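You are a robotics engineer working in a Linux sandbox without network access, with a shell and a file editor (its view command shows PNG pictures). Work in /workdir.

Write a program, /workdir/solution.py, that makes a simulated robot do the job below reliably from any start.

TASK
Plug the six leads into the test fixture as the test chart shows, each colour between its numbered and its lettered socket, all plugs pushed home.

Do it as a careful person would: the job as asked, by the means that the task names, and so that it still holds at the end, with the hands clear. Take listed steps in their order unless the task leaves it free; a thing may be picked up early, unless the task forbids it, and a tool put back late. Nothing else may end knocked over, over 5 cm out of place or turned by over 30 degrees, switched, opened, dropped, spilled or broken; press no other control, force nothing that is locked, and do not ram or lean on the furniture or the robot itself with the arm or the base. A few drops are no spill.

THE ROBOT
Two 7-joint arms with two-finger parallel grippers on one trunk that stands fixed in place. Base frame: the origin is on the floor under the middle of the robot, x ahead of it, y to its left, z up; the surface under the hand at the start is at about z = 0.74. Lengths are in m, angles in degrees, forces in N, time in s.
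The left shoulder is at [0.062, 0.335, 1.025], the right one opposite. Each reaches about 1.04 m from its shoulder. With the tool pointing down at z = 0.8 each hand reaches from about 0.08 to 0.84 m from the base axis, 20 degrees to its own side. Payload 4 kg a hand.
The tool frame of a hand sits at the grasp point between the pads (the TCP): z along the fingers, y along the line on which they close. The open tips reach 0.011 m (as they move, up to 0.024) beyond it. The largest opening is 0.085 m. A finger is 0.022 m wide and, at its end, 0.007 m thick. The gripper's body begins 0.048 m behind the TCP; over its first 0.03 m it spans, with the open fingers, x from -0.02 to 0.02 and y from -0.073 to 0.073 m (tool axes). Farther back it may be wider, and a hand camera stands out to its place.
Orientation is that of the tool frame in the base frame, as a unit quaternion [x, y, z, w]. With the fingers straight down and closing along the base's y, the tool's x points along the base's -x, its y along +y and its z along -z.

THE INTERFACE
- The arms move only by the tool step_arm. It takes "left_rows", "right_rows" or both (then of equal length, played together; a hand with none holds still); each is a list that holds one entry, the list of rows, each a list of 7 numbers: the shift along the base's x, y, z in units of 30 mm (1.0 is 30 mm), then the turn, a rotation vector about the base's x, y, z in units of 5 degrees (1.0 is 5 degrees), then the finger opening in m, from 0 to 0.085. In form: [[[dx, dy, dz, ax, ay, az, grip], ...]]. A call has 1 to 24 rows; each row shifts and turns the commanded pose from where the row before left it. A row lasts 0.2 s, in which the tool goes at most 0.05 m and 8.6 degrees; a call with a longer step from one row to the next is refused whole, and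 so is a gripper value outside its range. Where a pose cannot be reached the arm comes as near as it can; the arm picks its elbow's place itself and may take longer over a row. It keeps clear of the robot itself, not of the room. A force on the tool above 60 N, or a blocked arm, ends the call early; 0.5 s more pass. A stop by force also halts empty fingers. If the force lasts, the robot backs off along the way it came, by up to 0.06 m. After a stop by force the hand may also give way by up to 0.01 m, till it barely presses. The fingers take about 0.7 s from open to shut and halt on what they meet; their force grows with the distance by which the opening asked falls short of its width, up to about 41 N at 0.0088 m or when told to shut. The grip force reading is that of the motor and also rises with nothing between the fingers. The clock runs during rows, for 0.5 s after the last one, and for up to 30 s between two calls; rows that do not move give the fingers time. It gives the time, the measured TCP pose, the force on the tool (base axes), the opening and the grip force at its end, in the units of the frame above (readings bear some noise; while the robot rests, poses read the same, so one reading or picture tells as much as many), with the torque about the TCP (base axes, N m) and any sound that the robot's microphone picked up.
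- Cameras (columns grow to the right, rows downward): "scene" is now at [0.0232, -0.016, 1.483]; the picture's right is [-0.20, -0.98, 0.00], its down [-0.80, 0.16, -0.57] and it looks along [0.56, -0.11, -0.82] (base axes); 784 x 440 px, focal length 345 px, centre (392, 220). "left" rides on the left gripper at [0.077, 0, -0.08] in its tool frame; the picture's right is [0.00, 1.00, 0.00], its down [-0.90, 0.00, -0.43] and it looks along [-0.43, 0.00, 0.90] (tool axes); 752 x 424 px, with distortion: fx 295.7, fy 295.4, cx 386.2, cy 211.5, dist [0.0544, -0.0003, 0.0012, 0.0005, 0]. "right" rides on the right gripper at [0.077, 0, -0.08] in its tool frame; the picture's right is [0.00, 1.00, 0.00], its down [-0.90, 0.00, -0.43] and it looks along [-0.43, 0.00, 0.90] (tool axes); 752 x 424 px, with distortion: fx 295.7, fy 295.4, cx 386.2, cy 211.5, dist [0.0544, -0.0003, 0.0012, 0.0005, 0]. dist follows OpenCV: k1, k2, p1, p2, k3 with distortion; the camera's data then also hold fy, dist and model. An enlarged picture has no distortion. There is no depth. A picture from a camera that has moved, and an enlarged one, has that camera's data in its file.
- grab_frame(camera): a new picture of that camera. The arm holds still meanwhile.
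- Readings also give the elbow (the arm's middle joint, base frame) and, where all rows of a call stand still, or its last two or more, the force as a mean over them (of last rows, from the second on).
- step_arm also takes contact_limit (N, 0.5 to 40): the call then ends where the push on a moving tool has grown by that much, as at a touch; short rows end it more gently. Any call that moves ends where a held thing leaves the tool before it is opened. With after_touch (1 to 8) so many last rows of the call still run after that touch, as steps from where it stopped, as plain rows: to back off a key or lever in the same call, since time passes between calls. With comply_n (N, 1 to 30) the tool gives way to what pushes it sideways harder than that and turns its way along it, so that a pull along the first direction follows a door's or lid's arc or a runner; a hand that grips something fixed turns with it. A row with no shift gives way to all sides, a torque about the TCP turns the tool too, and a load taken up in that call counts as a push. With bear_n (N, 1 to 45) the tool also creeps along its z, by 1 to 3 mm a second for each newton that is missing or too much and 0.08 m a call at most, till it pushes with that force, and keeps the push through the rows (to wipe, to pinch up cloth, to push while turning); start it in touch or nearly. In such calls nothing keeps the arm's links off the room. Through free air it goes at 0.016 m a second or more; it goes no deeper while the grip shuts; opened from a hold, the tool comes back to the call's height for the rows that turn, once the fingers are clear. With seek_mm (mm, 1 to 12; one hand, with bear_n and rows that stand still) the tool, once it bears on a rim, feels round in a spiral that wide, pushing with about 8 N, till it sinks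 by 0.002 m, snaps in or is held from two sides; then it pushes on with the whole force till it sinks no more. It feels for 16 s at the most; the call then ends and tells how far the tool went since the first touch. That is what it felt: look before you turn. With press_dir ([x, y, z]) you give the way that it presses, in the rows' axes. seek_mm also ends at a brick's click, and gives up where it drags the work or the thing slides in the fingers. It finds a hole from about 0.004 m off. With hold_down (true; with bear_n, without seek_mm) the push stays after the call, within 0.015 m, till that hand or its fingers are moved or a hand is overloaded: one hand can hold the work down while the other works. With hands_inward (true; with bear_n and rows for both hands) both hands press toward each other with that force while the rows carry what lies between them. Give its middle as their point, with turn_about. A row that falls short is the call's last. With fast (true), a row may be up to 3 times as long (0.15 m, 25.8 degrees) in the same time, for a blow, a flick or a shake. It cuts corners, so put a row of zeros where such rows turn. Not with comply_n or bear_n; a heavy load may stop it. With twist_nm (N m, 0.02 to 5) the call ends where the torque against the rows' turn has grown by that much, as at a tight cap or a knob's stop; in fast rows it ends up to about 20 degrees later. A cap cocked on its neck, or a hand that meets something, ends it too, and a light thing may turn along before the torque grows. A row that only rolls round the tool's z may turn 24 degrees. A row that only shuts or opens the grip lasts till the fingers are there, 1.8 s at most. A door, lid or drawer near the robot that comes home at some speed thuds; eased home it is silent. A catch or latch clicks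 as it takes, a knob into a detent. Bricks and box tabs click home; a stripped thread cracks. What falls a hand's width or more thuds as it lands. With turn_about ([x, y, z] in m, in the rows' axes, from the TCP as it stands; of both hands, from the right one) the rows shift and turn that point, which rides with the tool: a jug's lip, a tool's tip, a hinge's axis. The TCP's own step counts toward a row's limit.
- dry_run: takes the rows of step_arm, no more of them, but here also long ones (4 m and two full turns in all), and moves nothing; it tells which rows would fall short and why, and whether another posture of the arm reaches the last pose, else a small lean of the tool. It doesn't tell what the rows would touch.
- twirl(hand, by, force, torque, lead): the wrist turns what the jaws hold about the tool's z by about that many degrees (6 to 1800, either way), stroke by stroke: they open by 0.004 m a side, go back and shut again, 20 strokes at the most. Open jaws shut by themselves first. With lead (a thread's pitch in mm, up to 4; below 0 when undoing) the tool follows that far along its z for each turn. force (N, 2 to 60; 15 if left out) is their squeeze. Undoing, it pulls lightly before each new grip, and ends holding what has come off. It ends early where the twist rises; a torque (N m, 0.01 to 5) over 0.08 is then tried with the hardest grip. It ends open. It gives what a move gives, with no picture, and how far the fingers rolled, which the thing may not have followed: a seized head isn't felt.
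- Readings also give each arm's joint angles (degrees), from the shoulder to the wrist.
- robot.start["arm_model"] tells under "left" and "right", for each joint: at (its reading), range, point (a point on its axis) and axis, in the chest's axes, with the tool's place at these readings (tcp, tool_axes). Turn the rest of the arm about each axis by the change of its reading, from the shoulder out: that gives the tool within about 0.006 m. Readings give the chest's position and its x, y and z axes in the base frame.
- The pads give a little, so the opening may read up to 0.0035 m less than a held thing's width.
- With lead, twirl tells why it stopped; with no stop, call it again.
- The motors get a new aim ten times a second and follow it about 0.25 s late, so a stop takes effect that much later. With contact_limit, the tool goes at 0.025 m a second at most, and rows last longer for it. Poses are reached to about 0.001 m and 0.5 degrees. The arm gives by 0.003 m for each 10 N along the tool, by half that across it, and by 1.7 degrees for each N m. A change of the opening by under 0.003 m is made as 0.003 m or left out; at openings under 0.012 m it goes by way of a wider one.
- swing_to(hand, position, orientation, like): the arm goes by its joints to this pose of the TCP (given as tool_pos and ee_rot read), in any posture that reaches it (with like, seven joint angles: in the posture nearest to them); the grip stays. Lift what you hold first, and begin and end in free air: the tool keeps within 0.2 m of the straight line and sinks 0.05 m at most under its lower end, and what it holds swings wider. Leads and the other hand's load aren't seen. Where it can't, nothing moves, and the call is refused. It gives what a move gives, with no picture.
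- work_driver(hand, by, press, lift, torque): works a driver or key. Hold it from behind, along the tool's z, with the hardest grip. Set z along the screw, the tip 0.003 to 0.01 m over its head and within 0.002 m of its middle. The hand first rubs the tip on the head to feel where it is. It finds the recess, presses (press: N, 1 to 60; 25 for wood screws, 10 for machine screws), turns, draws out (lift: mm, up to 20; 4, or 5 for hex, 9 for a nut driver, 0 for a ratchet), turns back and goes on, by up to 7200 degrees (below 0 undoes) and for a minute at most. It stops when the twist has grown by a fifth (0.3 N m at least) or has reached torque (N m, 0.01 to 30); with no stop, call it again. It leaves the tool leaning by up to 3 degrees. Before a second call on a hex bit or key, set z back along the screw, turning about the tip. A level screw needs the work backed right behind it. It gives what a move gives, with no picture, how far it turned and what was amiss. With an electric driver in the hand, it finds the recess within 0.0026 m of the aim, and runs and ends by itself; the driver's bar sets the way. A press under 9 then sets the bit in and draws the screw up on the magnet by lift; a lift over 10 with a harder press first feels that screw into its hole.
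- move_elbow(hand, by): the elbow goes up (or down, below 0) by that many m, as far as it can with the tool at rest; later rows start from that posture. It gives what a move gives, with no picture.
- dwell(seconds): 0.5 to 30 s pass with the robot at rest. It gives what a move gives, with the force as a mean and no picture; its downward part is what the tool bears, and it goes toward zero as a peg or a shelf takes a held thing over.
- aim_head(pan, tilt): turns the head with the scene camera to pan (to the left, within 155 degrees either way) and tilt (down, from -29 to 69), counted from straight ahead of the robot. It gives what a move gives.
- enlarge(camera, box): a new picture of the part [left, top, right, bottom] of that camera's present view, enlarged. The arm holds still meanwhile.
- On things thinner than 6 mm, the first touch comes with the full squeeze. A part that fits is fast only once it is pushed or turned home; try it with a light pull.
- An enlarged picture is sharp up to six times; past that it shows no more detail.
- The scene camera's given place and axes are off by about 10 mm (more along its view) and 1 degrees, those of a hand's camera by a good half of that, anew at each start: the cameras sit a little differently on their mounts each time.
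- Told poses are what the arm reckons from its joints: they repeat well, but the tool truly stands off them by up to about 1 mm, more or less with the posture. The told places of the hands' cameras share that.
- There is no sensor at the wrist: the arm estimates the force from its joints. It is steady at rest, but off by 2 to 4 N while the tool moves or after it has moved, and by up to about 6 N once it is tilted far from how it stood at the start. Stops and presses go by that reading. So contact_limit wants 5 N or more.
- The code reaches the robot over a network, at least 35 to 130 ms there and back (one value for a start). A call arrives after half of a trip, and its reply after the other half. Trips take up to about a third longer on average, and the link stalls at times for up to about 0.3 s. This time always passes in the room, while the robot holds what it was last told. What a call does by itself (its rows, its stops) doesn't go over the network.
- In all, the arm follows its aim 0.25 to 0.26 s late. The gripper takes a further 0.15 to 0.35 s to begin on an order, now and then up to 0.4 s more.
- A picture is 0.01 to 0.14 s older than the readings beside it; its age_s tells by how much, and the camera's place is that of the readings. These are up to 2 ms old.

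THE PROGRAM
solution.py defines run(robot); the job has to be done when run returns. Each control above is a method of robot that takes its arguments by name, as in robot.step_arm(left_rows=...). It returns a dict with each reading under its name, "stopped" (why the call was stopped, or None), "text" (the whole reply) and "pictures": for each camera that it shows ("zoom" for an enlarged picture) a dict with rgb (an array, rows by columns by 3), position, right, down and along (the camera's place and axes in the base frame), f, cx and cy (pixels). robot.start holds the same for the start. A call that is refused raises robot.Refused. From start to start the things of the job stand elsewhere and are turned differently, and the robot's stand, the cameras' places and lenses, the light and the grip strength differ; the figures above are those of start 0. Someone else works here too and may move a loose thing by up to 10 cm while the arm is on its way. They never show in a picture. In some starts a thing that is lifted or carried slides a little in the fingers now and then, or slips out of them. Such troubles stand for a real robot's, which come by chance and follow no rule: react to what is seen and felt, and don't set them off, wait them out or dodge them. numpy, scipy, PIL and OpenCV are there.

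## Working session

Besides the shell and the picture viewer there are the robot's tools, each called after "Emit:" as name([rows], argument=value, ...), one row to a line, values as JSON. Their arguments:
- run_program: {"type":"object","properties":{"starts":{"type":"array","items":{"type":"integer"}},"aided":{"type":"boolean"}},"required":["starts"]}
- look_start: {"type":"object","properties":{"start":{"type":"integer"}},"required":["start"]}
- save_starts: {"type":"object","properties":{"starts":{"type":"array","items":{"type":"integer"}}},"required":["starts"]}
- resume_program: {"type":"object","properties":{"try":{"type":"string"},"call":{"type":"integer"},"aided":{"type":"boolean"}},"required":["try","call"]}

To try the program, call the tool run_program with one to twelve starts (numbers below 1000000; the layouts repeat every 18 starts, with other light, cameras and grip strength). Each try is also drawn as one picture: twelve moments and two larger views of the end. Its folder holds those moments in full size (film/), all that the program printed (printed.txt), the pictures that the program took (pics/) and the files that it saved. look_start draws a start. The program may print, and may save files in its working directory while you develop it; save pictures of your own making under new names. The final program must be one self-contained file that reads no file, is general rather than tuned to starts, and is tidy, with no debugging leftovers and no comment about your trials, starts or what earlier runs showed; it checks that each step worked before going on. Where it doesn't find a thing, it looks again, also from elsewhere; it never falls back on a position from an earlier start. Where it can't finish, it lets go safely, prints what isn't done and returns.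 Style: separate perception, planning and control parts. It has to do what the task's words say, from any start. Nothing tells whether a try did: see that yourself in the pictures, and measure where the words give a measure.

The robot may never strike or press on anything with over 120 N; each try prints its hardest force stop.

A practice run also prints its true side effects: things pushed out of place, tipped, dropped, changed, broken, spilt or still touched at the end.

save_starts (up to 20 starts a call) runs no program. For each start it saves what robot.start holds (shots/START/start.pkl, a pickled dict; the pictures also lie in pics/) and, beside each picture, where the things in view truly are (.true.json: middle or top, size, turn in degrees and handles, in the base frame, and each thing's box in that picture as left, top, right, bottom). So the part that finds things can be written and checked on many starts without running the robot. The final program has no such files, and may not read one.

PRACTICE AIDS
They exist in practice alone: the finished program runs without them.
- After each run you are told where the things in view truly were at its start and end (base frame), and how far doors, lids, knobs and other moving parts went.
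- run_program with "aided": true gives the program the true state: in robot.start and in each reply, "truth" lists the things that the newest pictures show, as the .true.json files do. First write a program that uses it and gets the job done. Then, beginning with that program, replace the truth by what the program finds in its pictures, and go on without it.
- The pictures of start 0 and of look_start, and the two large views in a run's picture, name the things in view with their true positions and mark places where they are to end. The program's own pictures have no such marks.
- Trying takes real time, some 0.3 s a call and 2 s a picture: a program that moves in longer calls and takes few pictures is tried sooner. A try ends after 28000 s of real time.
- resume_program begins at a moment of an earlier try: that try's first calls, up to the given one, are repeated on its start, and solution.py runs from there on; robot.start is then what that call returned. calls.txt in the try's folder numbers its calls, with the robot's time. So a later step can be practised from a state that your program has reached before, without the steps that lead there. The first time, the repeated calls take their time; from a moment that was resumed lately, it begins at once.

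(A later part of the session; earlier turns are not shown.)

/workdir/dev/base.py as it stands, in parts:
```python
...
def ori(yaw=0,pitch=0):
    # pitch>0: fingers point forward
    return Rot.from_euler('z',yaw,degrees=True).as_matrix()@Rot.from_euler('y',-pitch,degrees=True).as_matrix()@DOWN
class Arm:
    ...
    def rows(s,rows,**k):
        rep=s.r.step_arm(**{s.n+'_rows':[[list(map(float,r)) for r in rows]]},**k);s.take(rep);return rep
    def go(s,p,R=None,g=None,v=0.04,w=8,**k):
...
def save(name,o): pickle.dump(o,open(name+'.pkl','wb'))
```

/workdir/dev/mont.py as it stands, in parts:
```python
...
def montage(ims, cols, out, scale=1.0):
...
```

View /workdir/dev/m1.png

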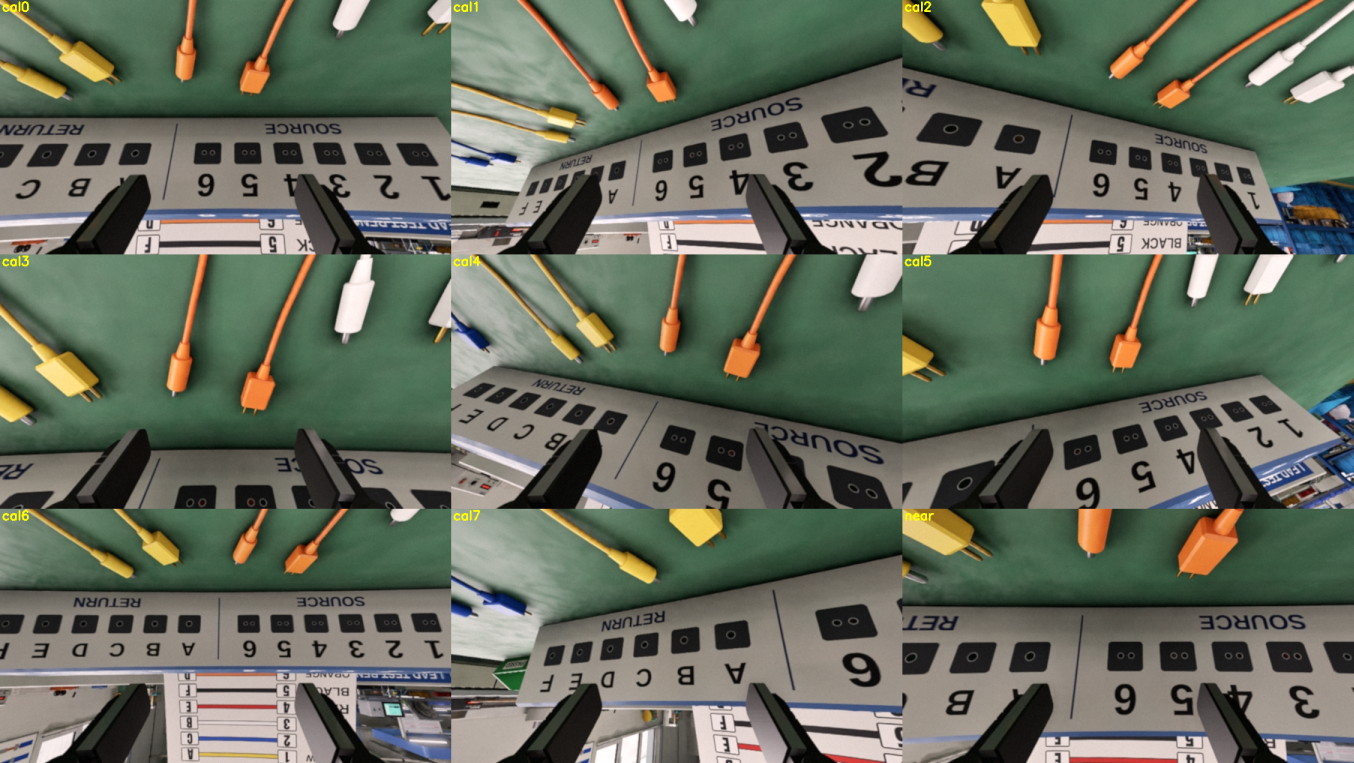

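View /workdir/dev/m2.png

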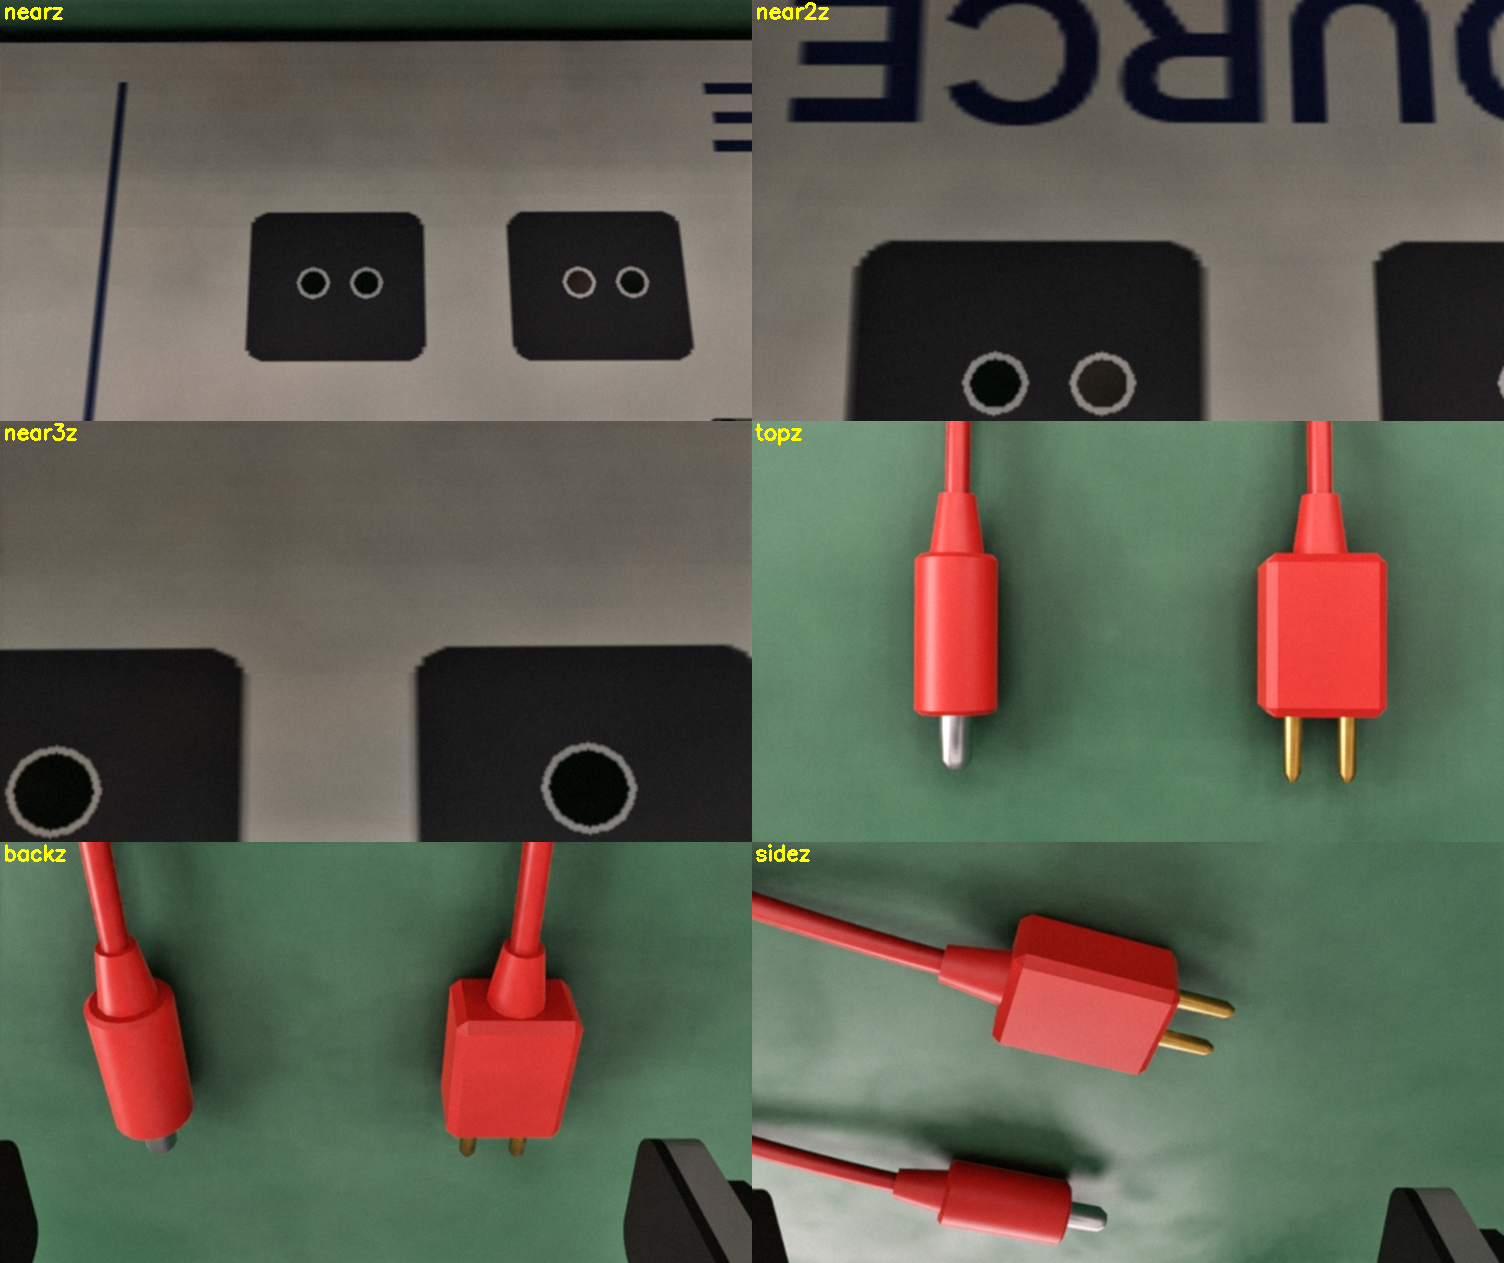

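View /workdir/dev/m3.png

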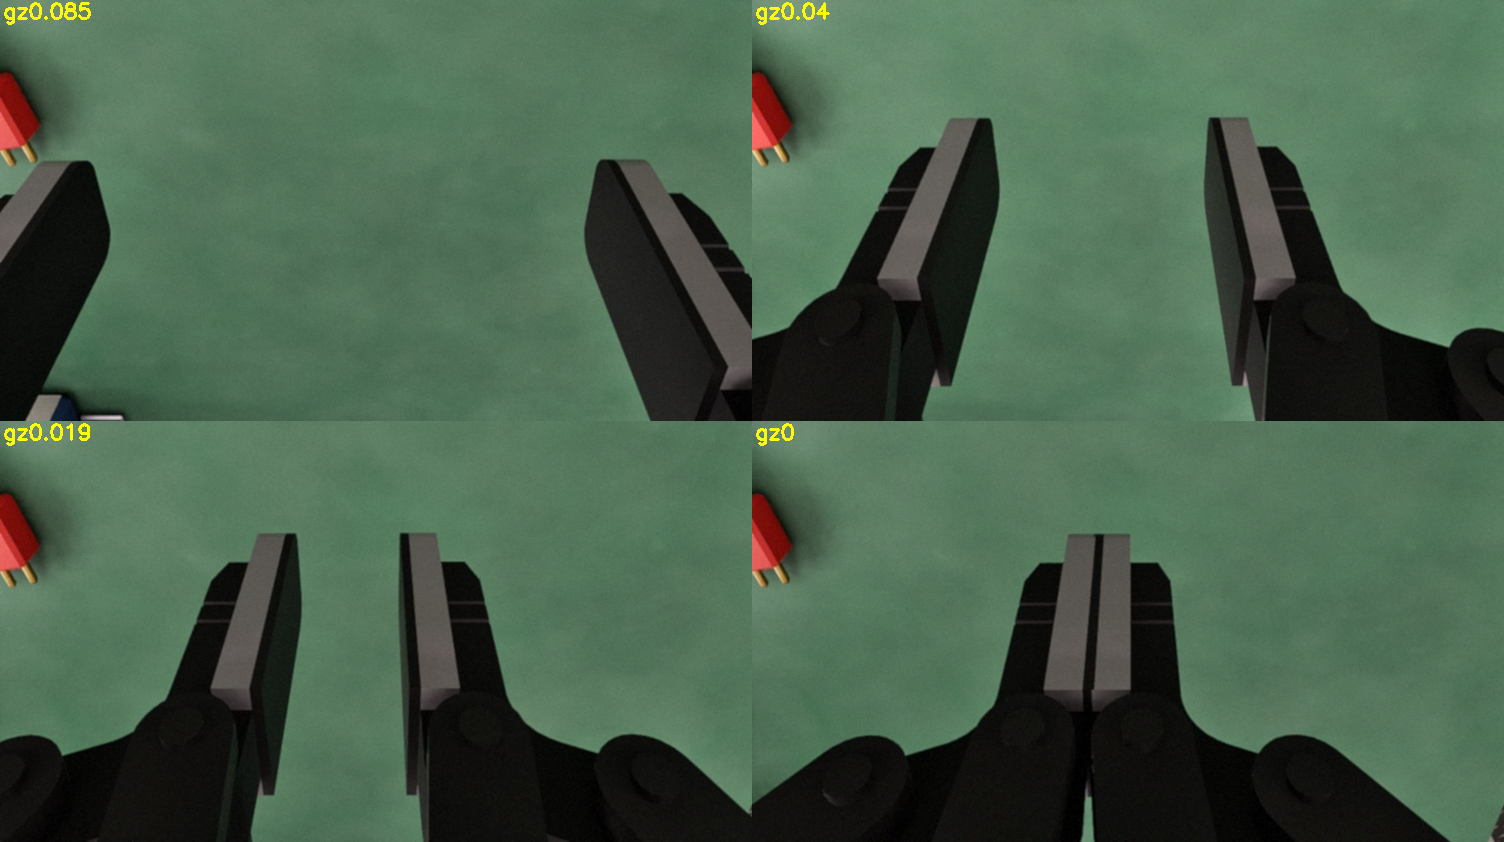

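```bash
cd /workdir; cat > dev/cal0.py <<'E'
import pickle,sys,cv2,numpy as np
from scipy.spatial.transform import Rotation as Rot
from scipy.optimize import least_squares
sys.path.insert(0,'dev');from mont import montage
np.set_printoptions(precision=4,suppress=True,linewidth=150)
D={d['tag']:d for d in pickle.load(open('runs/003_start0/data.pkl','rb'))}
class Cam:
    def __init__(s,p,d=np.zeros(6)):
        R=Rot.from_matrix(np.array([p['right'],p['down'],p['along']]).T).as_matrix()
        s.c=p['position']+R@d[:3];s.R=R@Rot.from_rotvec(d[3:6]).as_matrix()
        k=1+(d[6] if len(d)>6 else 0)
        s.K=np.array([[p['f']*k,0,p['cx']],[0,p.get('fy',p['f'])*k,p['cy']],[0,0,1]]);s.dist=np.array(p.get('dist',np.zeros(5)),float);s.rgb=p['rgb']
    def proj(s,X):
        X=np.asarray(X,float);Y=(X.reshape(-1,3)-s.c)@s.R
        return cv2.projectPoints(Y,np.zeros(3),np.zeros(3),s.K,s.dist)[0].reshape(X.shape[:-1]+(2,))-0.5
    def ray(s,uv):
        n=cv2.undistortPoints(np.array(uv,float).reshape(-1,1,2)+0.5,s.K,s.dist).reshape(-1,2)
        return np.c_[n,np.ones(len(n))]@s.R.T
def tri(obs):
    A=np.zeros((3,3));b=np.zeros(3)
    for c,uv in obs:
        r=c.ray(uv)[0];r/=np.linalg.norm(r);P=np.eye(3)-np.outer(r,r);A+=P;b+=P@c.c
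    return np.linalg.solve(A,b)
if __name__=='__main__':
    s6={'cal0':(207,153),'cal1':(663-451,161),'cal2':(1103-902,152),'cal3':(196,502-254),'cal4':(678-451,438-254),'cal5':(1081-902,451-254),'cal6':(249,623-509),'cal7':(845-451,622-509),'near':(1125-902,656-509)}
    P6=tri([(Cam(D[t]['pic']),np.array(uv)/0.6) for t,uv in s6.items()]);print(P6)
    sA={'cal0':(135,153),'cal2':(1018-902,139),'cal4':(612-451,421-254),'cal6':(189,623-509),'cal7':(731-451,634-509),'near':(1030-902,656-509)}
    PA=tri([(Cam(D[t]['pic']),np.array(uv)/0.6) for t,uv in sA.items()]);print(PA)
    s5={'cal0':(248,153),'cal1':(694-451,154),'cal2':(1140-902,157),'cal4':(724-451,451-254),'cal5':(1129-902,438-254),'cal6':(283,623-509),'near':(1178-902,656-509)}
    obs=[(t,k,np.array(uv)/0.6) for k,S in [(5,s6),(6,sA),(4,s5)] for t,uv in S.items()]
    def frame(x):
        return x[7:10],Rot.from_euler('z',x[10]).as_matrix()@Rot.from_euler('x',x[13]).as_matrix()
    def sy(x,k): return (x[12]/2+(5-k)*x[11]) if k<6 else -(x[12]/2+(k-6)*x[11])
    def res(x):
        o,R=frame(x)
        return np.concatenate([Cam(D[t]['pic'],x[:7]).proj(o+R@[0,sy(x,k),0])-uv for t,k,uv in obs]+[x[:3]/0.05,x[3:6]/0.1,[x[6]*FW,x[13]*FW]])
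    x=np.r_[np.zeros(7),(P6+PA)/2,0,0.034,0.06,0];FW=1e4
    for it in range(4):
        r=least_squares(res,x,x_scale=0.01);x=r.x;print(len(obs),x,np.sqrt(np.mean(r.fun**2)))
        o,R=frame(x);obs=[];ims=[];sz=[]
        for t in list(s6)+['near2','near3','nearz']:
            c=Cam(D[t]['pic'],x[:7])
            for k in range(12):
                a=np.arange(-80,81)*0.0002;U,V=np.meshgrid(a,a)
                X=o+np.stack([0*U,sy(x,k)-U,-V],-1)@R.T
                if (X[80,80]-c.c)@c.R[:,2]<0.03: continue
                uv=c.proj(X).astype(np.float32)
                if uv.min()<0 or uv[...,0].max()>751 or uv[...,1].max()>c.rgb.shape[0]-1:continue
                g=cv2.remap(c.rgb,uv[...,0],uv[...,1],cv2.INTER_LINEAR).mean(2)
                hi=np.median(np.r_[g[0],g[-1],g[:,0],g[:,-1]]);lo=np.median(g[50:110,40:120])
                m=(g<(hi+lo)/2).astype(np.uint8)
                cs,_=cv2.findContours(m,cv2.RETR_EXTERNAL,cv2.CHAIN_APPROX_NONE)
                if not cs:continue
                cc=max(cs,key=cv2.contourArea);bx=cv2.boundingRect(cc)
                if bx[0]==0 or bx[1]==0 or bx[0]+bx[2]==161 or bx[1]+bx[3]==161 or cv2.contourArea(cc)<0.85*bx[2]*bx[3]:continue
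                M=cv2.moments(cc);u,v=M['m10']/M['m00'],M['m01']/M['m00'];sz.append(bx[2:])
                obs.append((t,k,c.proj(o+R@[0,sy(x,k)-(u-80)*0.0002,-(v-80)*0.0002])));ims.append(np.clip(g*2,0,255).astype(np.uint8))
    print(np.median(sz,0)*0.2)
    cov=np.linalg.inv(r.jac.T@r.jac)*np.mean(r.fun**2);print('sd',np.sqrt(np.diag(cov))*1000)
    e=res(x)[:2*len(obs)].reshape(-1,2)
    for t in dict.fromkeys(o[0] for o in obs): 
        ee=e[[o[0]==t for o in obs]];print(t,len(ee),ee.mean(0),ee.std(0))
    np.save('dev/x0.npy',x)
    FW=0;r=least_squares(res,x,x_scale=0.01);print(r.x,np.sqrt(np.mean(r.fun**2)))
    montage(ims,10,'dev/m1.png',0.6)
E
python3 dev/cal0.py
```

```text
[ 0.7216 -0.0762  0.7973]
[ 0.7225 -0.1574  0.796 ]
22 [ 0.0053 -0.0079  0.0121 -0.0086 -0.0068  0.0069  0.      0.7233 -0.1124  0.7876 -0.0081  0.0444  0.0793  0.    ] 0.7122522584869797
69 [ 0.0055 -0.0046  0.0112  0.0021 -0.0024  0.0037  0.      0.7238 -0.1114  0.789  -0.0032  0.0444  0.0792  0.    ] 0.37517986319564245
73 [ 0.0055 -0.0044  0.0112  0.002  -0.0023  0.0036  0.      0.7238 -0.1114  0.7892 -0.0027  0.0444  0.0792  0.    ] 0.3996980113426399
74 [ 0.0054 -0.0043  0.0111  0.002  -0.0024  0.0037  0.      0.7238 -0.1115  0.7894 -0.0028  0.0444  0.0792  0.    ] 0.40878614811744185
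[29.6 25.4]
sd [0.2071 0.2079 0.117  0.6618 0.4859 0.363  0.0409 0.1099 0.1707 0.1714 0.5718 0.023  0.0872 0.0407]
cal0 9 [-0.0824 -0.0111] [0.1563 0.1004]
cal1 9 [-0.2033 -0.0384] [0.2446 0.1027]
cal2 6 [-0.128   0.0825] [0.1717 0.0381]
cal4 7 [-0.2357 -0.4247] [0.0423 0.029 ]
cal5 5 [-0.5578  0.1603] [0.2006 0.0871]
cal6 11 [0.2763 0.1262] [0.2514 0.1001]
cal7 7 [ 0.5253 -0.1179] [0.1246 0.0574]
near 6 [ 0.4787 -0.5587] [0.3822 0.3704]
near2 6 [0.9172 0.1667] [0.1401 0.15  ]
near3 6 [-0.3047  0.0894] [0.5323 0.1081]
nearz 2 [-0.9713  0.5962] [0.3047 0.5688]
[ 0.0055 -0.0044  0.0108  0.0016 -0.002   0.0045  0.0027  0.7239 -0.1114  0.7893 -0.0024  0.0444  0.0792  0.001 ] 0.3914550446515198
```

View /workdir/dev/m1.png

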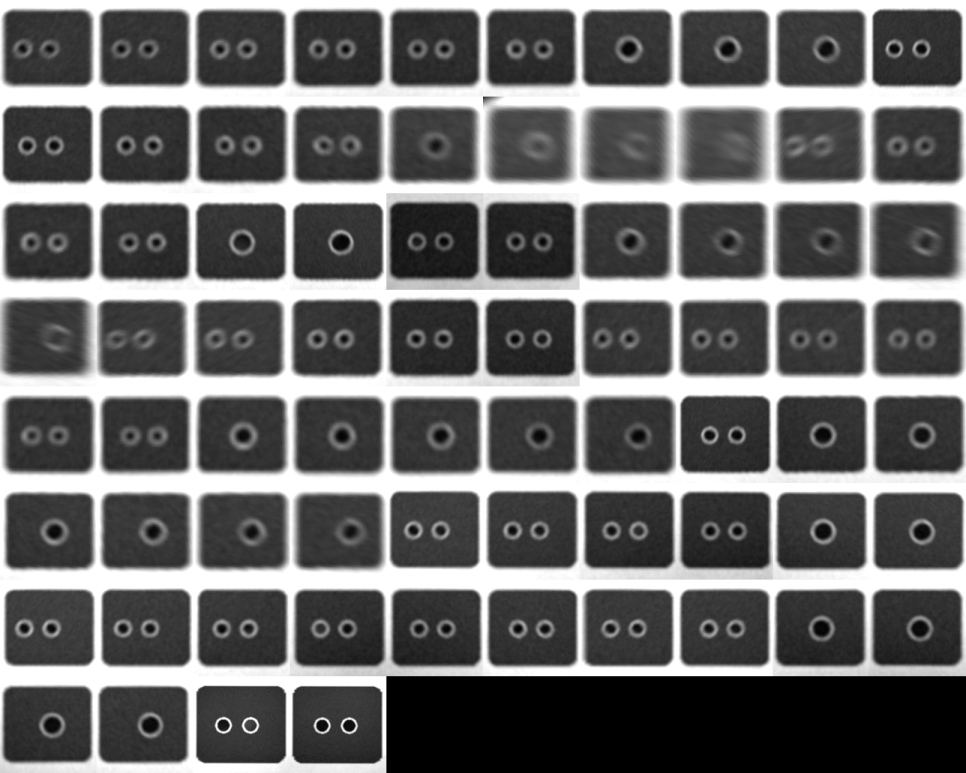

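```bash
cd /workdir; cat > dev/cal1.py <<'E'
from cal0 import *
x=np.load('dev/x0.npy');o=x[7:10];R=Rot.from_euler('z',x[10]).as_matrix()
def sy(k): return (x[12]/2+(5-k)*x[11]) if k<6 else -(x[12]/2+(k-6)*x[11])
a=np.arange(-150,151)*0.0001;U,V=np.meshgrid(a,a)
def ring(r,n=50):
    b=np.arange(-n,n+1)*0.1;uu,vv=np.meshgrid(b,b);return np.exp(-(np.hypot(uu,vv)-r)**2/(2*0.4**2)).astype(np.float32)
for k in range(12):
    obs={}
    for t in [f'cal{i}' for i in range(8)]+['near','near2','near3','nearz']:
        c=Cam(D[t]['pic'],x[:7])
        X=o+np.stack([0*U-0.002,sy(k)-U,-V],-1)@R.T
        if (X[150,150]-c.c)@c.R[:,2]<0.03 or np.linalg.norm(X[150,150]-c.c)>0.23: continue
        uv=c.proj(X).astype(np.float32)
        if uv.min()<0 or uv[...,0].max()>751 or uv[...,1].max()>c.rgb.shape[0]-1:continue
        g=cv2.remap(c.rgb,uv[...,0],uv[...,1],cv2.INTER_CUBIC).mean(2).astype(np.float32)
        for j,u0 in enumerate([-42,42] if k<6 else [0]):
            best=None
            for r in np.arange(1.6,4.6,0.1):
                n=int(r*10+12);T=ring(r,n)
                m=cv2.matchTemplate(g[150-n-20:150+n+21,150+u0-n-20:150+u0+n+21],T,cv2.TM_CCOEFF_NORMED);_,s,_,l=cv2.minMaxLoc(m)
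                if best is None or s>best[0]:best=(s,r,l)
            s,r,l=best
            if s>0.6: obs.setdefault(j,[]).append((c,c.proj(X[130+l[1],130+u0+l[0]]),r))
    for j,ob in obs.items():
        if len(ob)>2: print(k,j,len(ob),np.round(((tri([b[:2] for b in ob])-o)@R-[0,sy(k),0])*1000,2),np.median([b[2] for b in ob]))
def T(**k): 
    obs=[(Cam(D[t]['pic'],x[:7]),uv) for t,uv in k.items()];P=tri(obs);return P,np.round([np.linalg.norm(c.proj(P)-uv) for c,uv in obs],1)
print('pinL',T(topz=(1293-752,782-421),backz=(466,1156-842),sidez=(1214-752,1050-842)))
print('pinR',T(topz=(1348-752,782-421),backz=(517,1156-842),sidez=(1235-752,1012-842)))
print('barrel tip',T(topz=(955-752,769-421),sidez=(1106-752,1220-842)))
# rectify top view at plug centre height
c=Cam(D['topz']['pic'],x[:7]);ims=[]
for cen in ([0.555,0.213],[0.566,0.154]):
  for z in (0.7465,0.753):
    Rz=Rot.from_euler('z',12,degrees=True).as_matrix();uu,vv=np.meshgrid(np.arange(-350,351)*1e-4,np.arange(-150,151)*1e-4)
    uv=c.proj(np.r_[cen,z]+np.stack([uu,-vv,0*uu],-1)@Rz.T).astype(np.float32)
    g=cv2.remap(c.rgb[...,::-1].copy(),uv[...,0],uv[...,1],cv2.INTER_CUBIC)
    g[::50,::5]=255;g[::5,::50]=255;ims.append(g)
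montage(ims,2,'dev/m1.png')
c=Cam(D['cal6']['pic'],x[:7]);uu,vv=np.meshgrid(np.arange(-700,701)*5e-4,np.arange(-140,141)*5e-4)
uv=c.proj(o+np.stack([0*uu,-uu,-vv],-1)@R.T).astype(np.float32);g=cv2.remap(c.rgb[...,::-1].copy(),uv[...,0],uv[...,1],cv2.INTER_CUBIC)
c=Cam(D['cal2']['pic'],x[:7]);uv=c.proj(o+np.stack([0*uu,-uu,-vv],-1)@R.T).astype(np.float32);g2=cv2.remap(c.rgb[...,::-1].copy(),uv[...,0],uv[...,1],cv2.INTER_CUBIC)
g[:,:200]=g2[:,:200];g[::20,::10]=255
montage([cv2.imread('dev/m1.png'),g],1,'dev/m1.png');cv2.imwrite('dev/m1.png',cv2.imread('dev/m1.png')[:890])
# fingers
for t,pts in {'gz0':[(1068-752,535-421),(1130-752,535-421),(1045-752,690-421),(1130-752,690-421)],'gz0.04':[(950-752,118),(1248-752,118),(878-752,278),(1295-752,278)],'gz0.019':[(258,534-421),(436,534-421),(211,688-421),(459,688-421)],'gz0.085':[(42,161),(646,160)]}.items():
    d=D[t];c=Cam(d['pic'],x[:7]);Rt=Rot.from_quat(d['read']['left_ee_rot']).as_matrix();p=np.array(d['read']['left_tool_pos'])
    cc=(c.c-p)@Rt;r=c.ray(pts)@Rt
    print(t,d['read']['left_opening'],np.round((cc+r*((0.011-cc[0])/r[:,:1]))*1000,1).tolist())
    c0=Cam(d['pic']);print('  nominal',(c0.c-p)@Rt,(Rt.T@c0.R).T.tolist()[2])
E
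PYTHONPATH=dev python3 dev/cal1.py
```

```text
Traceback (most recent call last):
  File "/workdir/dev/cal1.py", line 1, in <module>
    from cal0 import *
  File "/workdir/dev/cal0.py", line 1, in <module>
    import pickle,sys,cv2,numpy as np
ModuleNotFoundError: No module named 'cv2'
```

View /workdir/dev/m1.png

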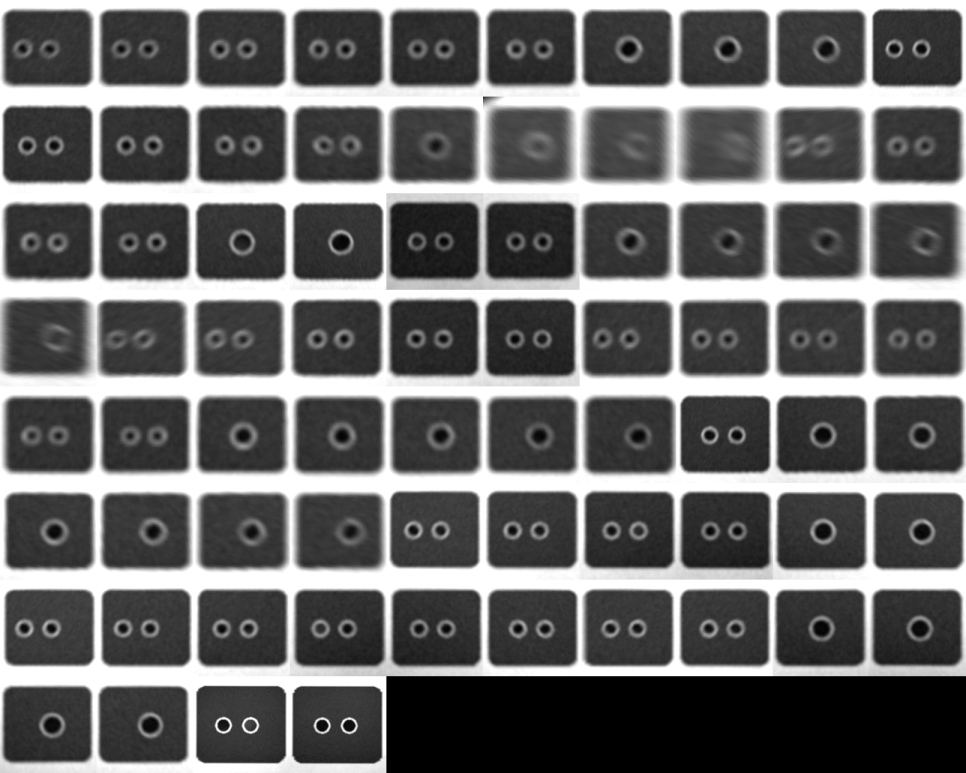

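```bash
cd /workdir; python3 dev/cal1.py
```

```text
2 0 4 [-1.52  6.18  0.38] 2.400000000000001
2 1 5 [-0.9  -2.38  0.17] 2.400000000000001
3 0 5 [-1.09  5.97  0.21] 2.400000000000001
3 1 5 [-0.81 -2.83  0.11] 2.400000000000001
4 0 9 [-0.46  5.61 -0.03] 2.400000000000001
4 1 9 [-0.41 -3.33 -0.05] 2.400000000000001
5 0 10 [-0.38  5.01 -0.11] 2.400000000000001
5 1 10 [-0.3  -3.98 -0.15] 2.400000000000001
6 0 6 [-0.04 -0.35 -0.19] 3.600000000000002
7 0 4 [-0.85 -0.79 -0.  ] 3.600000000000002
pinL (array([0.577 , 0.2128, 0.7458]), array([3.5, 3.3, 2.4]))
pinR (array([0.5751, 0.2218, 0.7459]), array([2.8, 2.4, 2.3]))
barrel tip (array([0.5863, 0.1582, 0.7454]), array([2. , 1.5]))
gz0 0.0 [[11.0, -5.6, 23.8], [11.0, 5.9, 23.8], [11.0, -5.5, -10.7], [11.0, 5.8, -10.7]]
  nominal [ 0.078   0.0004 -0.0792] [-0.43069758567563726, 0.0005376599151230247, 0.9024961499169913]
gz0.04 0.0403 [[11.0, -27.2, 22.7], [11.0, 27.5, 22.4], [11.0, -27.2, -12.0], [11.0, 27.4, -12.2]]
  nominal [ 0.078   0.0004 -0.0792] [-0.43069757784511536, 0.0005827827633904373, 0.9024961256440946]
gz0.019 0.0193 [[11.0, -16.4, 24.2], [11.0, 16.7, 24.0], [11.0, -16.5, -10.3], [11.0, 16.7, -10.5]]
  nominal [ 0.078   0.0004 -0.0792] [-0.43069781207053925, 0.0006327803651491501, 0.9024959801941831]
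gz0.085 0.0851 [[11.0, -50.0, 10.9], [11.0, 50.2, 10.7]]
  nominal [ 0.078   0.0004 -0.0793] [-0.43069758886909143, 0.0005161262533087249, 0.9024961609647112]
```

View /workdir/dev/m1.png

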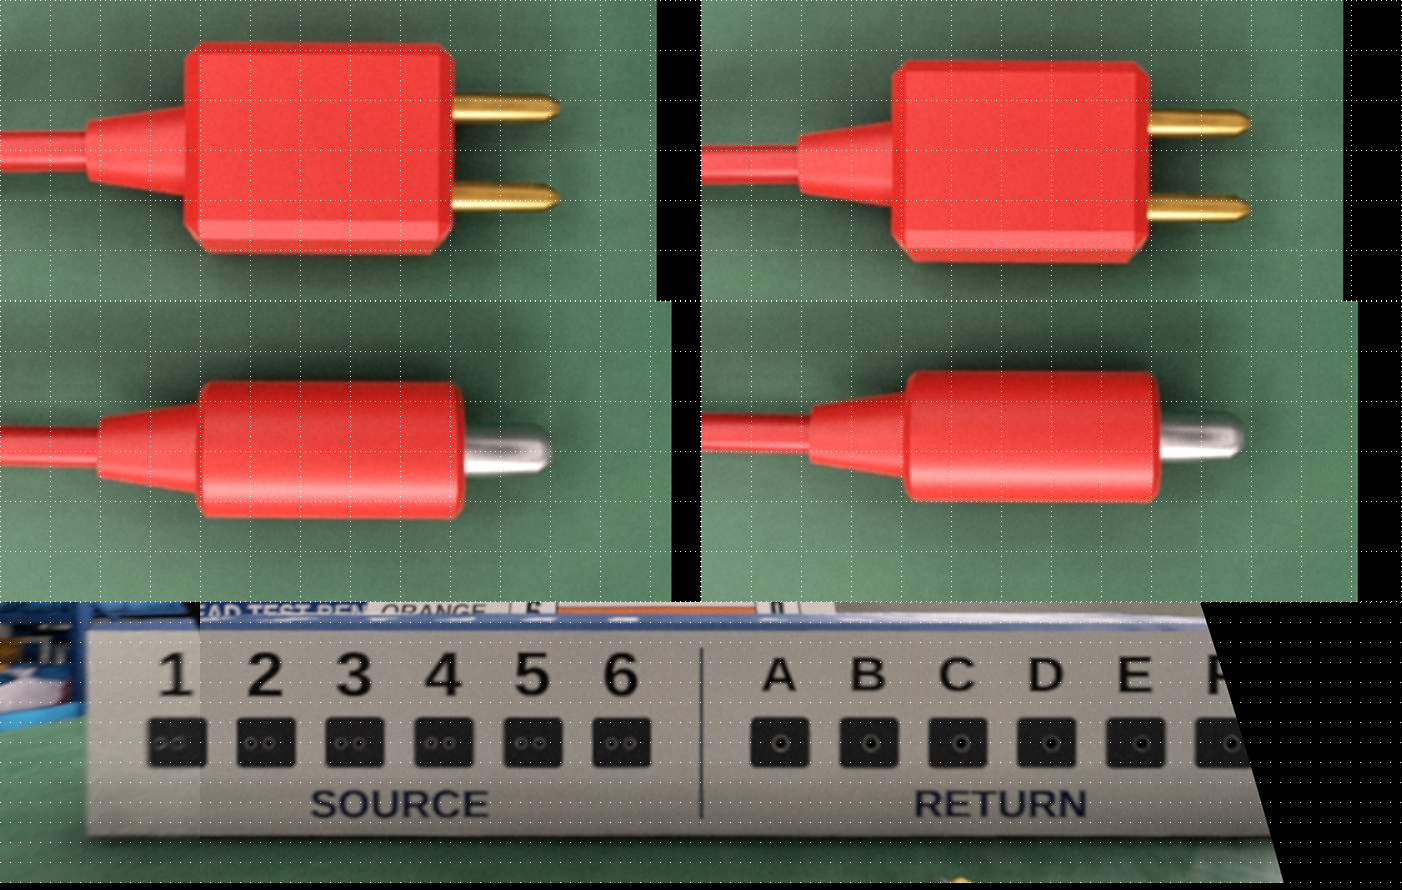

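```bash
cd /workdir
cat dev/base.py > solution.py; cat >> solution.py <<'E'
import time
def run(robot):
    L=Arm(robot,'left');R=Arm(robot,'right')
    R.go([0.4,-0.6,1.0])
    out=[]
    def shot(tag,box=None):
        rep=robot.grab_frame(camera='left') if box is None else robot.enlarge(camera='left',box=box)
        p=rep['pictures']['left' if box is None else 'zoom']
        out.append(dict(tag=tag,pic=p,truth=rep['truth'],read={k:v for k,v in L.rep.items() if k not in('pictures','truth')}))
        return {t['name']:t for t in rep['truth']}
    T={t['name']:t for t in robot.start['truth']}
    for name,y,pin,pitch,tag in [('red two-pin plug',0.130,0.0105,15,'a'),('white barrel plug',-0.085,0.0085,20,'b')]:
        t=T[name];yaw=t['yaw']+90;h=np.array([np.cos(np.radians(yaw)),np.sin(np.radians(yaw)),0])
        body=np.r_[t['centre'][:2],0.7465]-h*(0.001 if 'two' in name else 0)
        Rg=ori(yaw,pitch);tip=body-0.001*h;tip[2]=0.741+0.011*np.sin(np.radians(pitch))
        p=tip-Rg[:,2]*0.024
        L.go(p+[0,0,0.05],Rg,g=0.035);L.go(p+[0,0,0.03],Rg);shot(tag+'hover')
        L.go(p,Rg,v=0.01);L.go(p,Rg,v=0.01);shot(tag+'down',[270,220,470,380])
        L.g=0;rep=L.rows([[0]*7]);print(rep['left_opening'],rep['left_grip_force'],rep['left_ft_force'],rep['clock'])
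        rel=L.mR.T@(body-L.mp);rel[1]=0
        L.go(p+[0,0,0.07],Rg,v=0.02);print(shot(tag+'lift',[270,220,470,380]).get(name))
        Ri=ori(-0.16,pitch);hole=np.array([0.7238+0.0028*y,-0.1115+y,0.7896]);home=hole-[0.013,0,0]-Ri@rel
        L.go(home+[-0.04,0,0.02],Ri,v=0.025);L.go(home+[-pin-0.004,0,0],Ri,v=0.01);L.go(home+[-pin-0.004,0,0],Ri,v=0.01)
        print('hole',hole,'home',home);shot(tag+'pre')
        print(shot(tag+'prez',[270,220,470,380]).get(name))
        for i in range(14):
            rep=L.rows([[0.002/0.03,0,0,0,0,0,0]]+[[0]*7]*2)
            tt=shot(tag+f'p{i}',[270,220,470,380]).get(name)
            print(i,np.round((L.mp-home)*1000,1),rep['left_ft_force'],rep['left_ft_torque'],rep['left_ee_rot'],tt and (tt['centre'],tt['yaw'],tt['tilt']),[l for l in rep['text'].split('\n') if not l.startswith(('left_','right_','chest','head','clock'))])
            if abs(rep['left_ft_force'][0])>45:break
        L.go(L.mp-[0.003,0,0],Ri)
        L.g=0.03;rep=L.rows([[0]*6+[0.03]]);print(rep['text'])
        L.go(L.mp-0.04*Ri[:,2],Ri,v=0.01);print(shot(tag+'after').get(name))
        L.go(L.mp+[-0.03,0,0.06],Ri,v=0.02)
    save('data',out)
    print('.\n'*1200)
E
```

```text
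(no output)
```

Emit:
run_program(starts=[0], aided=true)

```text
start 0: the program ran to its end; ended at 74 s after 95 calls; force stops 0; side effects: none; picture: runs/004_start0/film.png
truly, at the start (base frame, m): red test lead middle [0.412, 0.153, 0.742]; red two-pin plug middle [0.555, 0.213, 0.746], turned -78.0 degrees; red barrel plug middle [0.566, 0.154, 0.746], turned -78.0 degrees; white test lead middle [0.445, 0.043, 0.744]; white two-pin plug middle [0.597, 0.088, 0.746], turned -86.0 degrees; white barrel plug middle [0.597, 0.028, 0.747], turned -84.0 degrees; orange test lead middle [0.504, -0.007, 0.743]; orange two-pin plug middle [0.657, -0.025, 0.746], turned -103.0 degrees; orange barrel plug middle [0.64, -0.082, 0.746], turned -108.0 degrees; yellow test lead middle [0.515, -0.246, 0.743]; yellow two-pin plug middle [0.642, -0.156, 0.746], turned -66.0 degrees; yellow barrel plug middle [0.666, -0.212, 0.746], turned -66.0 degrees; black test lead middle [0.395, -0.239, 0.741]; black two-pin plug middle [0.537, -0.177, 0.746], turned -77.0 degrees; black barrel plug middle [0.55, -0.236, 0.746], turned -77.0 degrees; blue test lead middle [0.515, -0.369, 0.743]
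truly, at the end (base frame, m): red test lead middle [0.534, 0.055, 0.752]; red two-pin plug middle [0.714, 0.02, 0.79], turned -90.0 degrees; red barrel plug middle [0.58, 0.152, 0.747], turned -22.0 degrees; white test lead middle [0.505, -0.076, 0.745]; white barrel plug middle [0.678, -0.182, 0.749], turned -113.0 degrees; orange test lead middle [0.541, -0.071, 0.743]; orange two-pin plug middle [0.703, -0.03, 0.746], turned -89.0 degrees; orange barrel plug middle [0.676, -0.084, 0.747], turned -67.0 degrees; yellow test lead middle [0.515, -0.246, 0.743]; yellow two-pin plug middle [0.642, -0.156, 0.746], turned -66.0 degrees; yellow barrel plug middle [0.666, -0.212, 0.746], turned -66.0 degrees; black test lead middle [0.395, -0.239, 0.741]; black two-pin plug middle [0.537, -0.177, 0.746], turned -77.0 degrees; black barrel plug middle [0.55, -0.236, 0.746], turned -77.0 degrees; blue test lead middle [0.515, -0.369, 0.743]; blue two-pin plug middle [0.67, -0.378, 0.746], turned -104.0 degrees
ot [ 0.6529 -0.1871  0.9064] rot err [ 0.21  0.28 -0.01] F [-0.7, 1.0, -1.1] open 0.0295 t 73.7 []
.
.
.
.
.
.
.
.
.
.
.
.
.
.
.
.
.
.
.
.
.
.
.
.
.
.
.
.
.
.
.
.
.
.
.
.
.
.
.
.
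.
.
.
.
.
.
.
.
.
.
.
.
.
.
.
.
.
.
.
.
.
.
.
.
.
.
.
.
.
.
.
.
.
.
.
.
.
.
.
.
.
.
.
.
.
.
.
.
.
.
.
.
.
.
.
.
.
.
.
.
.
.
.
.
.
.
.
.
.
.
.
.
.
.
.
.
.
.
.
.
.
.
.
.
.
.
.
.
.
.
.
.
.
.
.
.
.
.
.
.
.
.
.
.
.
.
.
.
.
.
.
.
.
.
.
.
.
.
.
.
.
.
.
.
.
.
.
.
.
.
.
.
.
.
.
.
.
.
.
.
.
.
.
.
.
.
.
.
.
.
.
.
.
.
.
.
.
.
.
.
.
.
.
.
.
.
.
.
.
.
.
.
.
.
.
.
.
.
.
.
.
.
.
.
.
.
.
.
.
.
.
.
.
.
.
.
.
.
.
.
.
.
.
.
.
.
.
.
.
.
.
.
.
.
.
.
.
.
.
.
.
.
.
.
.
.
.
.
.
.
.
.
.
.
.
.
.
.
.
.
.
.
.
.
.
.
.
.
.
.
.
.
.
.
.
.
.
.
.
.
.
.
.
.
.
.
.
.
.
.
.
.
.
.
.
.
.
.
.
.
.
.
.
.
.
.
.
.
.
.
.
.
.
.
.
.
.
.
.
.
.
.
.
.
.
.
.
.
.
.
.
.
.
.
.
.
.
.
.
.
.
.
.
.
.
.
.
.
.
.
.
.
.
.
.
.
.
.
.
.
.
.
.
.
.
.
.
.
.
.
.
.
.
.
.
.
.
.
.
.
.
.
.
.
.
.
.
.
.
.
.
.
.
.
.
.
.
.
.
.
.
.
.
.
.
.
.
.
.
.
.
.
.
.
.
.
.
.
.
.
.
.
.
.
.
.
.
.
.
.
.
.
.
.
.
.
.
.
.
.
.
.
.
.
.
.
.
.
.
.
.
.
.
.
.
.
.
.
.
.
.
.
.
.
.
.
.
.
.
.
.
.
.
.
.
.
.
.
.
.
.
.
.
.
.
.
.
.
.
.
.
.
.
.
.
.
.
.
.
.
.
.
.
.
.
.
.
.
.
.
.
.
.
.
.
.
.
.
.
.
.
.
.
.
.
.
.
.
.
.
.
.
.
.
.
.
.
.
.
.
.
.
.
.
.
.
.
.
.
.
.
.
.
.
.
.
.
.
.
.
.
.
.
.
.
.
.
.
.
.
.
.
.
.
.
.
.
.
.
.
.
.
.
.
.
.
.
.
.
.
.
.
.
.
.
.
.
.
.
.
.
.
.
.
.
.
.
.
.
.
.
.
.
.
.
.
.
.
.
.
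.
.
.
.
.
.
.
.
.
.
.
.
.
.
.
.
.
.
.
.
.
.
.
.
.
.
.
.
.
.
.
.
.
.
.
.
.
.
.
.
.
.
.
.
.
.
.
.
.
.
.
.
.
.
.
.
.
.
.
.
.
.
.
.
.
.
.
.
.
.
.
.
.
.
.
.
.
.
.
.
.
.
.
.
.
.
.
.
.
.
.
.
.
.
.
.
.
.
.
.
.
.
.
.
.
.
.
.
.
.
.
.
.
.
.
.
.
.
.
.
.
.
.
.
.
.
.
.
.
.
.
.
.
.
.
.
.
.
.
.
.
.
.
.
.
.
.
.
.
.
.
.
.
.
.
.
.
.
.
.
.
.
.
.
.
.
.
.
.
.
.
.
.
.
.
.
.
.
.
.
.
.
.
.
.
.
.
.
.
.
.
.
.
.
.
.
.
.
.
.
.
.
.
.
.
.
.
.
.
.
.
.
.
.
.
.
.
.
.
.
.
.
.
.
.
.
.
.
.
.
.
.
.
.
.
.
.
.
.
.
.
.
.
.
.
.
.
.
.
.
.
.
.
.
.
.
.
.
.
.
.
.
.
.
.
.
.
.
.
.
.
.
.
.
.
.
.
.
.
.
.
.
.
.
.
.
.
.
.
.
.
.
.
.
.
.
.
.
.
.
.
.
.
.
.
.
.
.
.
.
.
.
.
.
.
.
.
.
.
.
.
.
.
.
.
.
.
.
.
.
.
.
.
.
.
.
.
.
.
.
.
.
.
.
.
.
.
.
.
.
.
.
.
.
.
.
.
.
.
.
.
.
.
.
.
.
.
.
.
.
.
.
.
.
.
.
.
.
.
.
.
.
.
.
.
.
.
.
.
.
.
.
.
.
.
.
.
.
.
.
.
.
.
.
.
.
.
.
.
.
.
.
.
.
.
.
.
.
.
.
.
.
.
.
.
.
.
.
.
.
.
.
.
.
.
.
.
.
.
.
.
.
.
.
.
.
.
.
.
.
.
.
.
.
.
.
.
.
.
.
.
.
.
.
.
.
.
.
.
.
.
.
.
.
.
.
.
.
.
.
.
.
.
.
.
.
.
.
.
.
.
.
.
.
.
.
.
.
.
.
.
.
.
.
.
.
.
.
.
.
.
.
.
.
.
.
.
.
.
.
.
.
.
.
.
.
.
.
.
.
.
.
.
.
.
.
.
.
.
.
.
.
.
.
.
.
.
.
.
.
.
.
.
.
.
.
.
.
.
.
```

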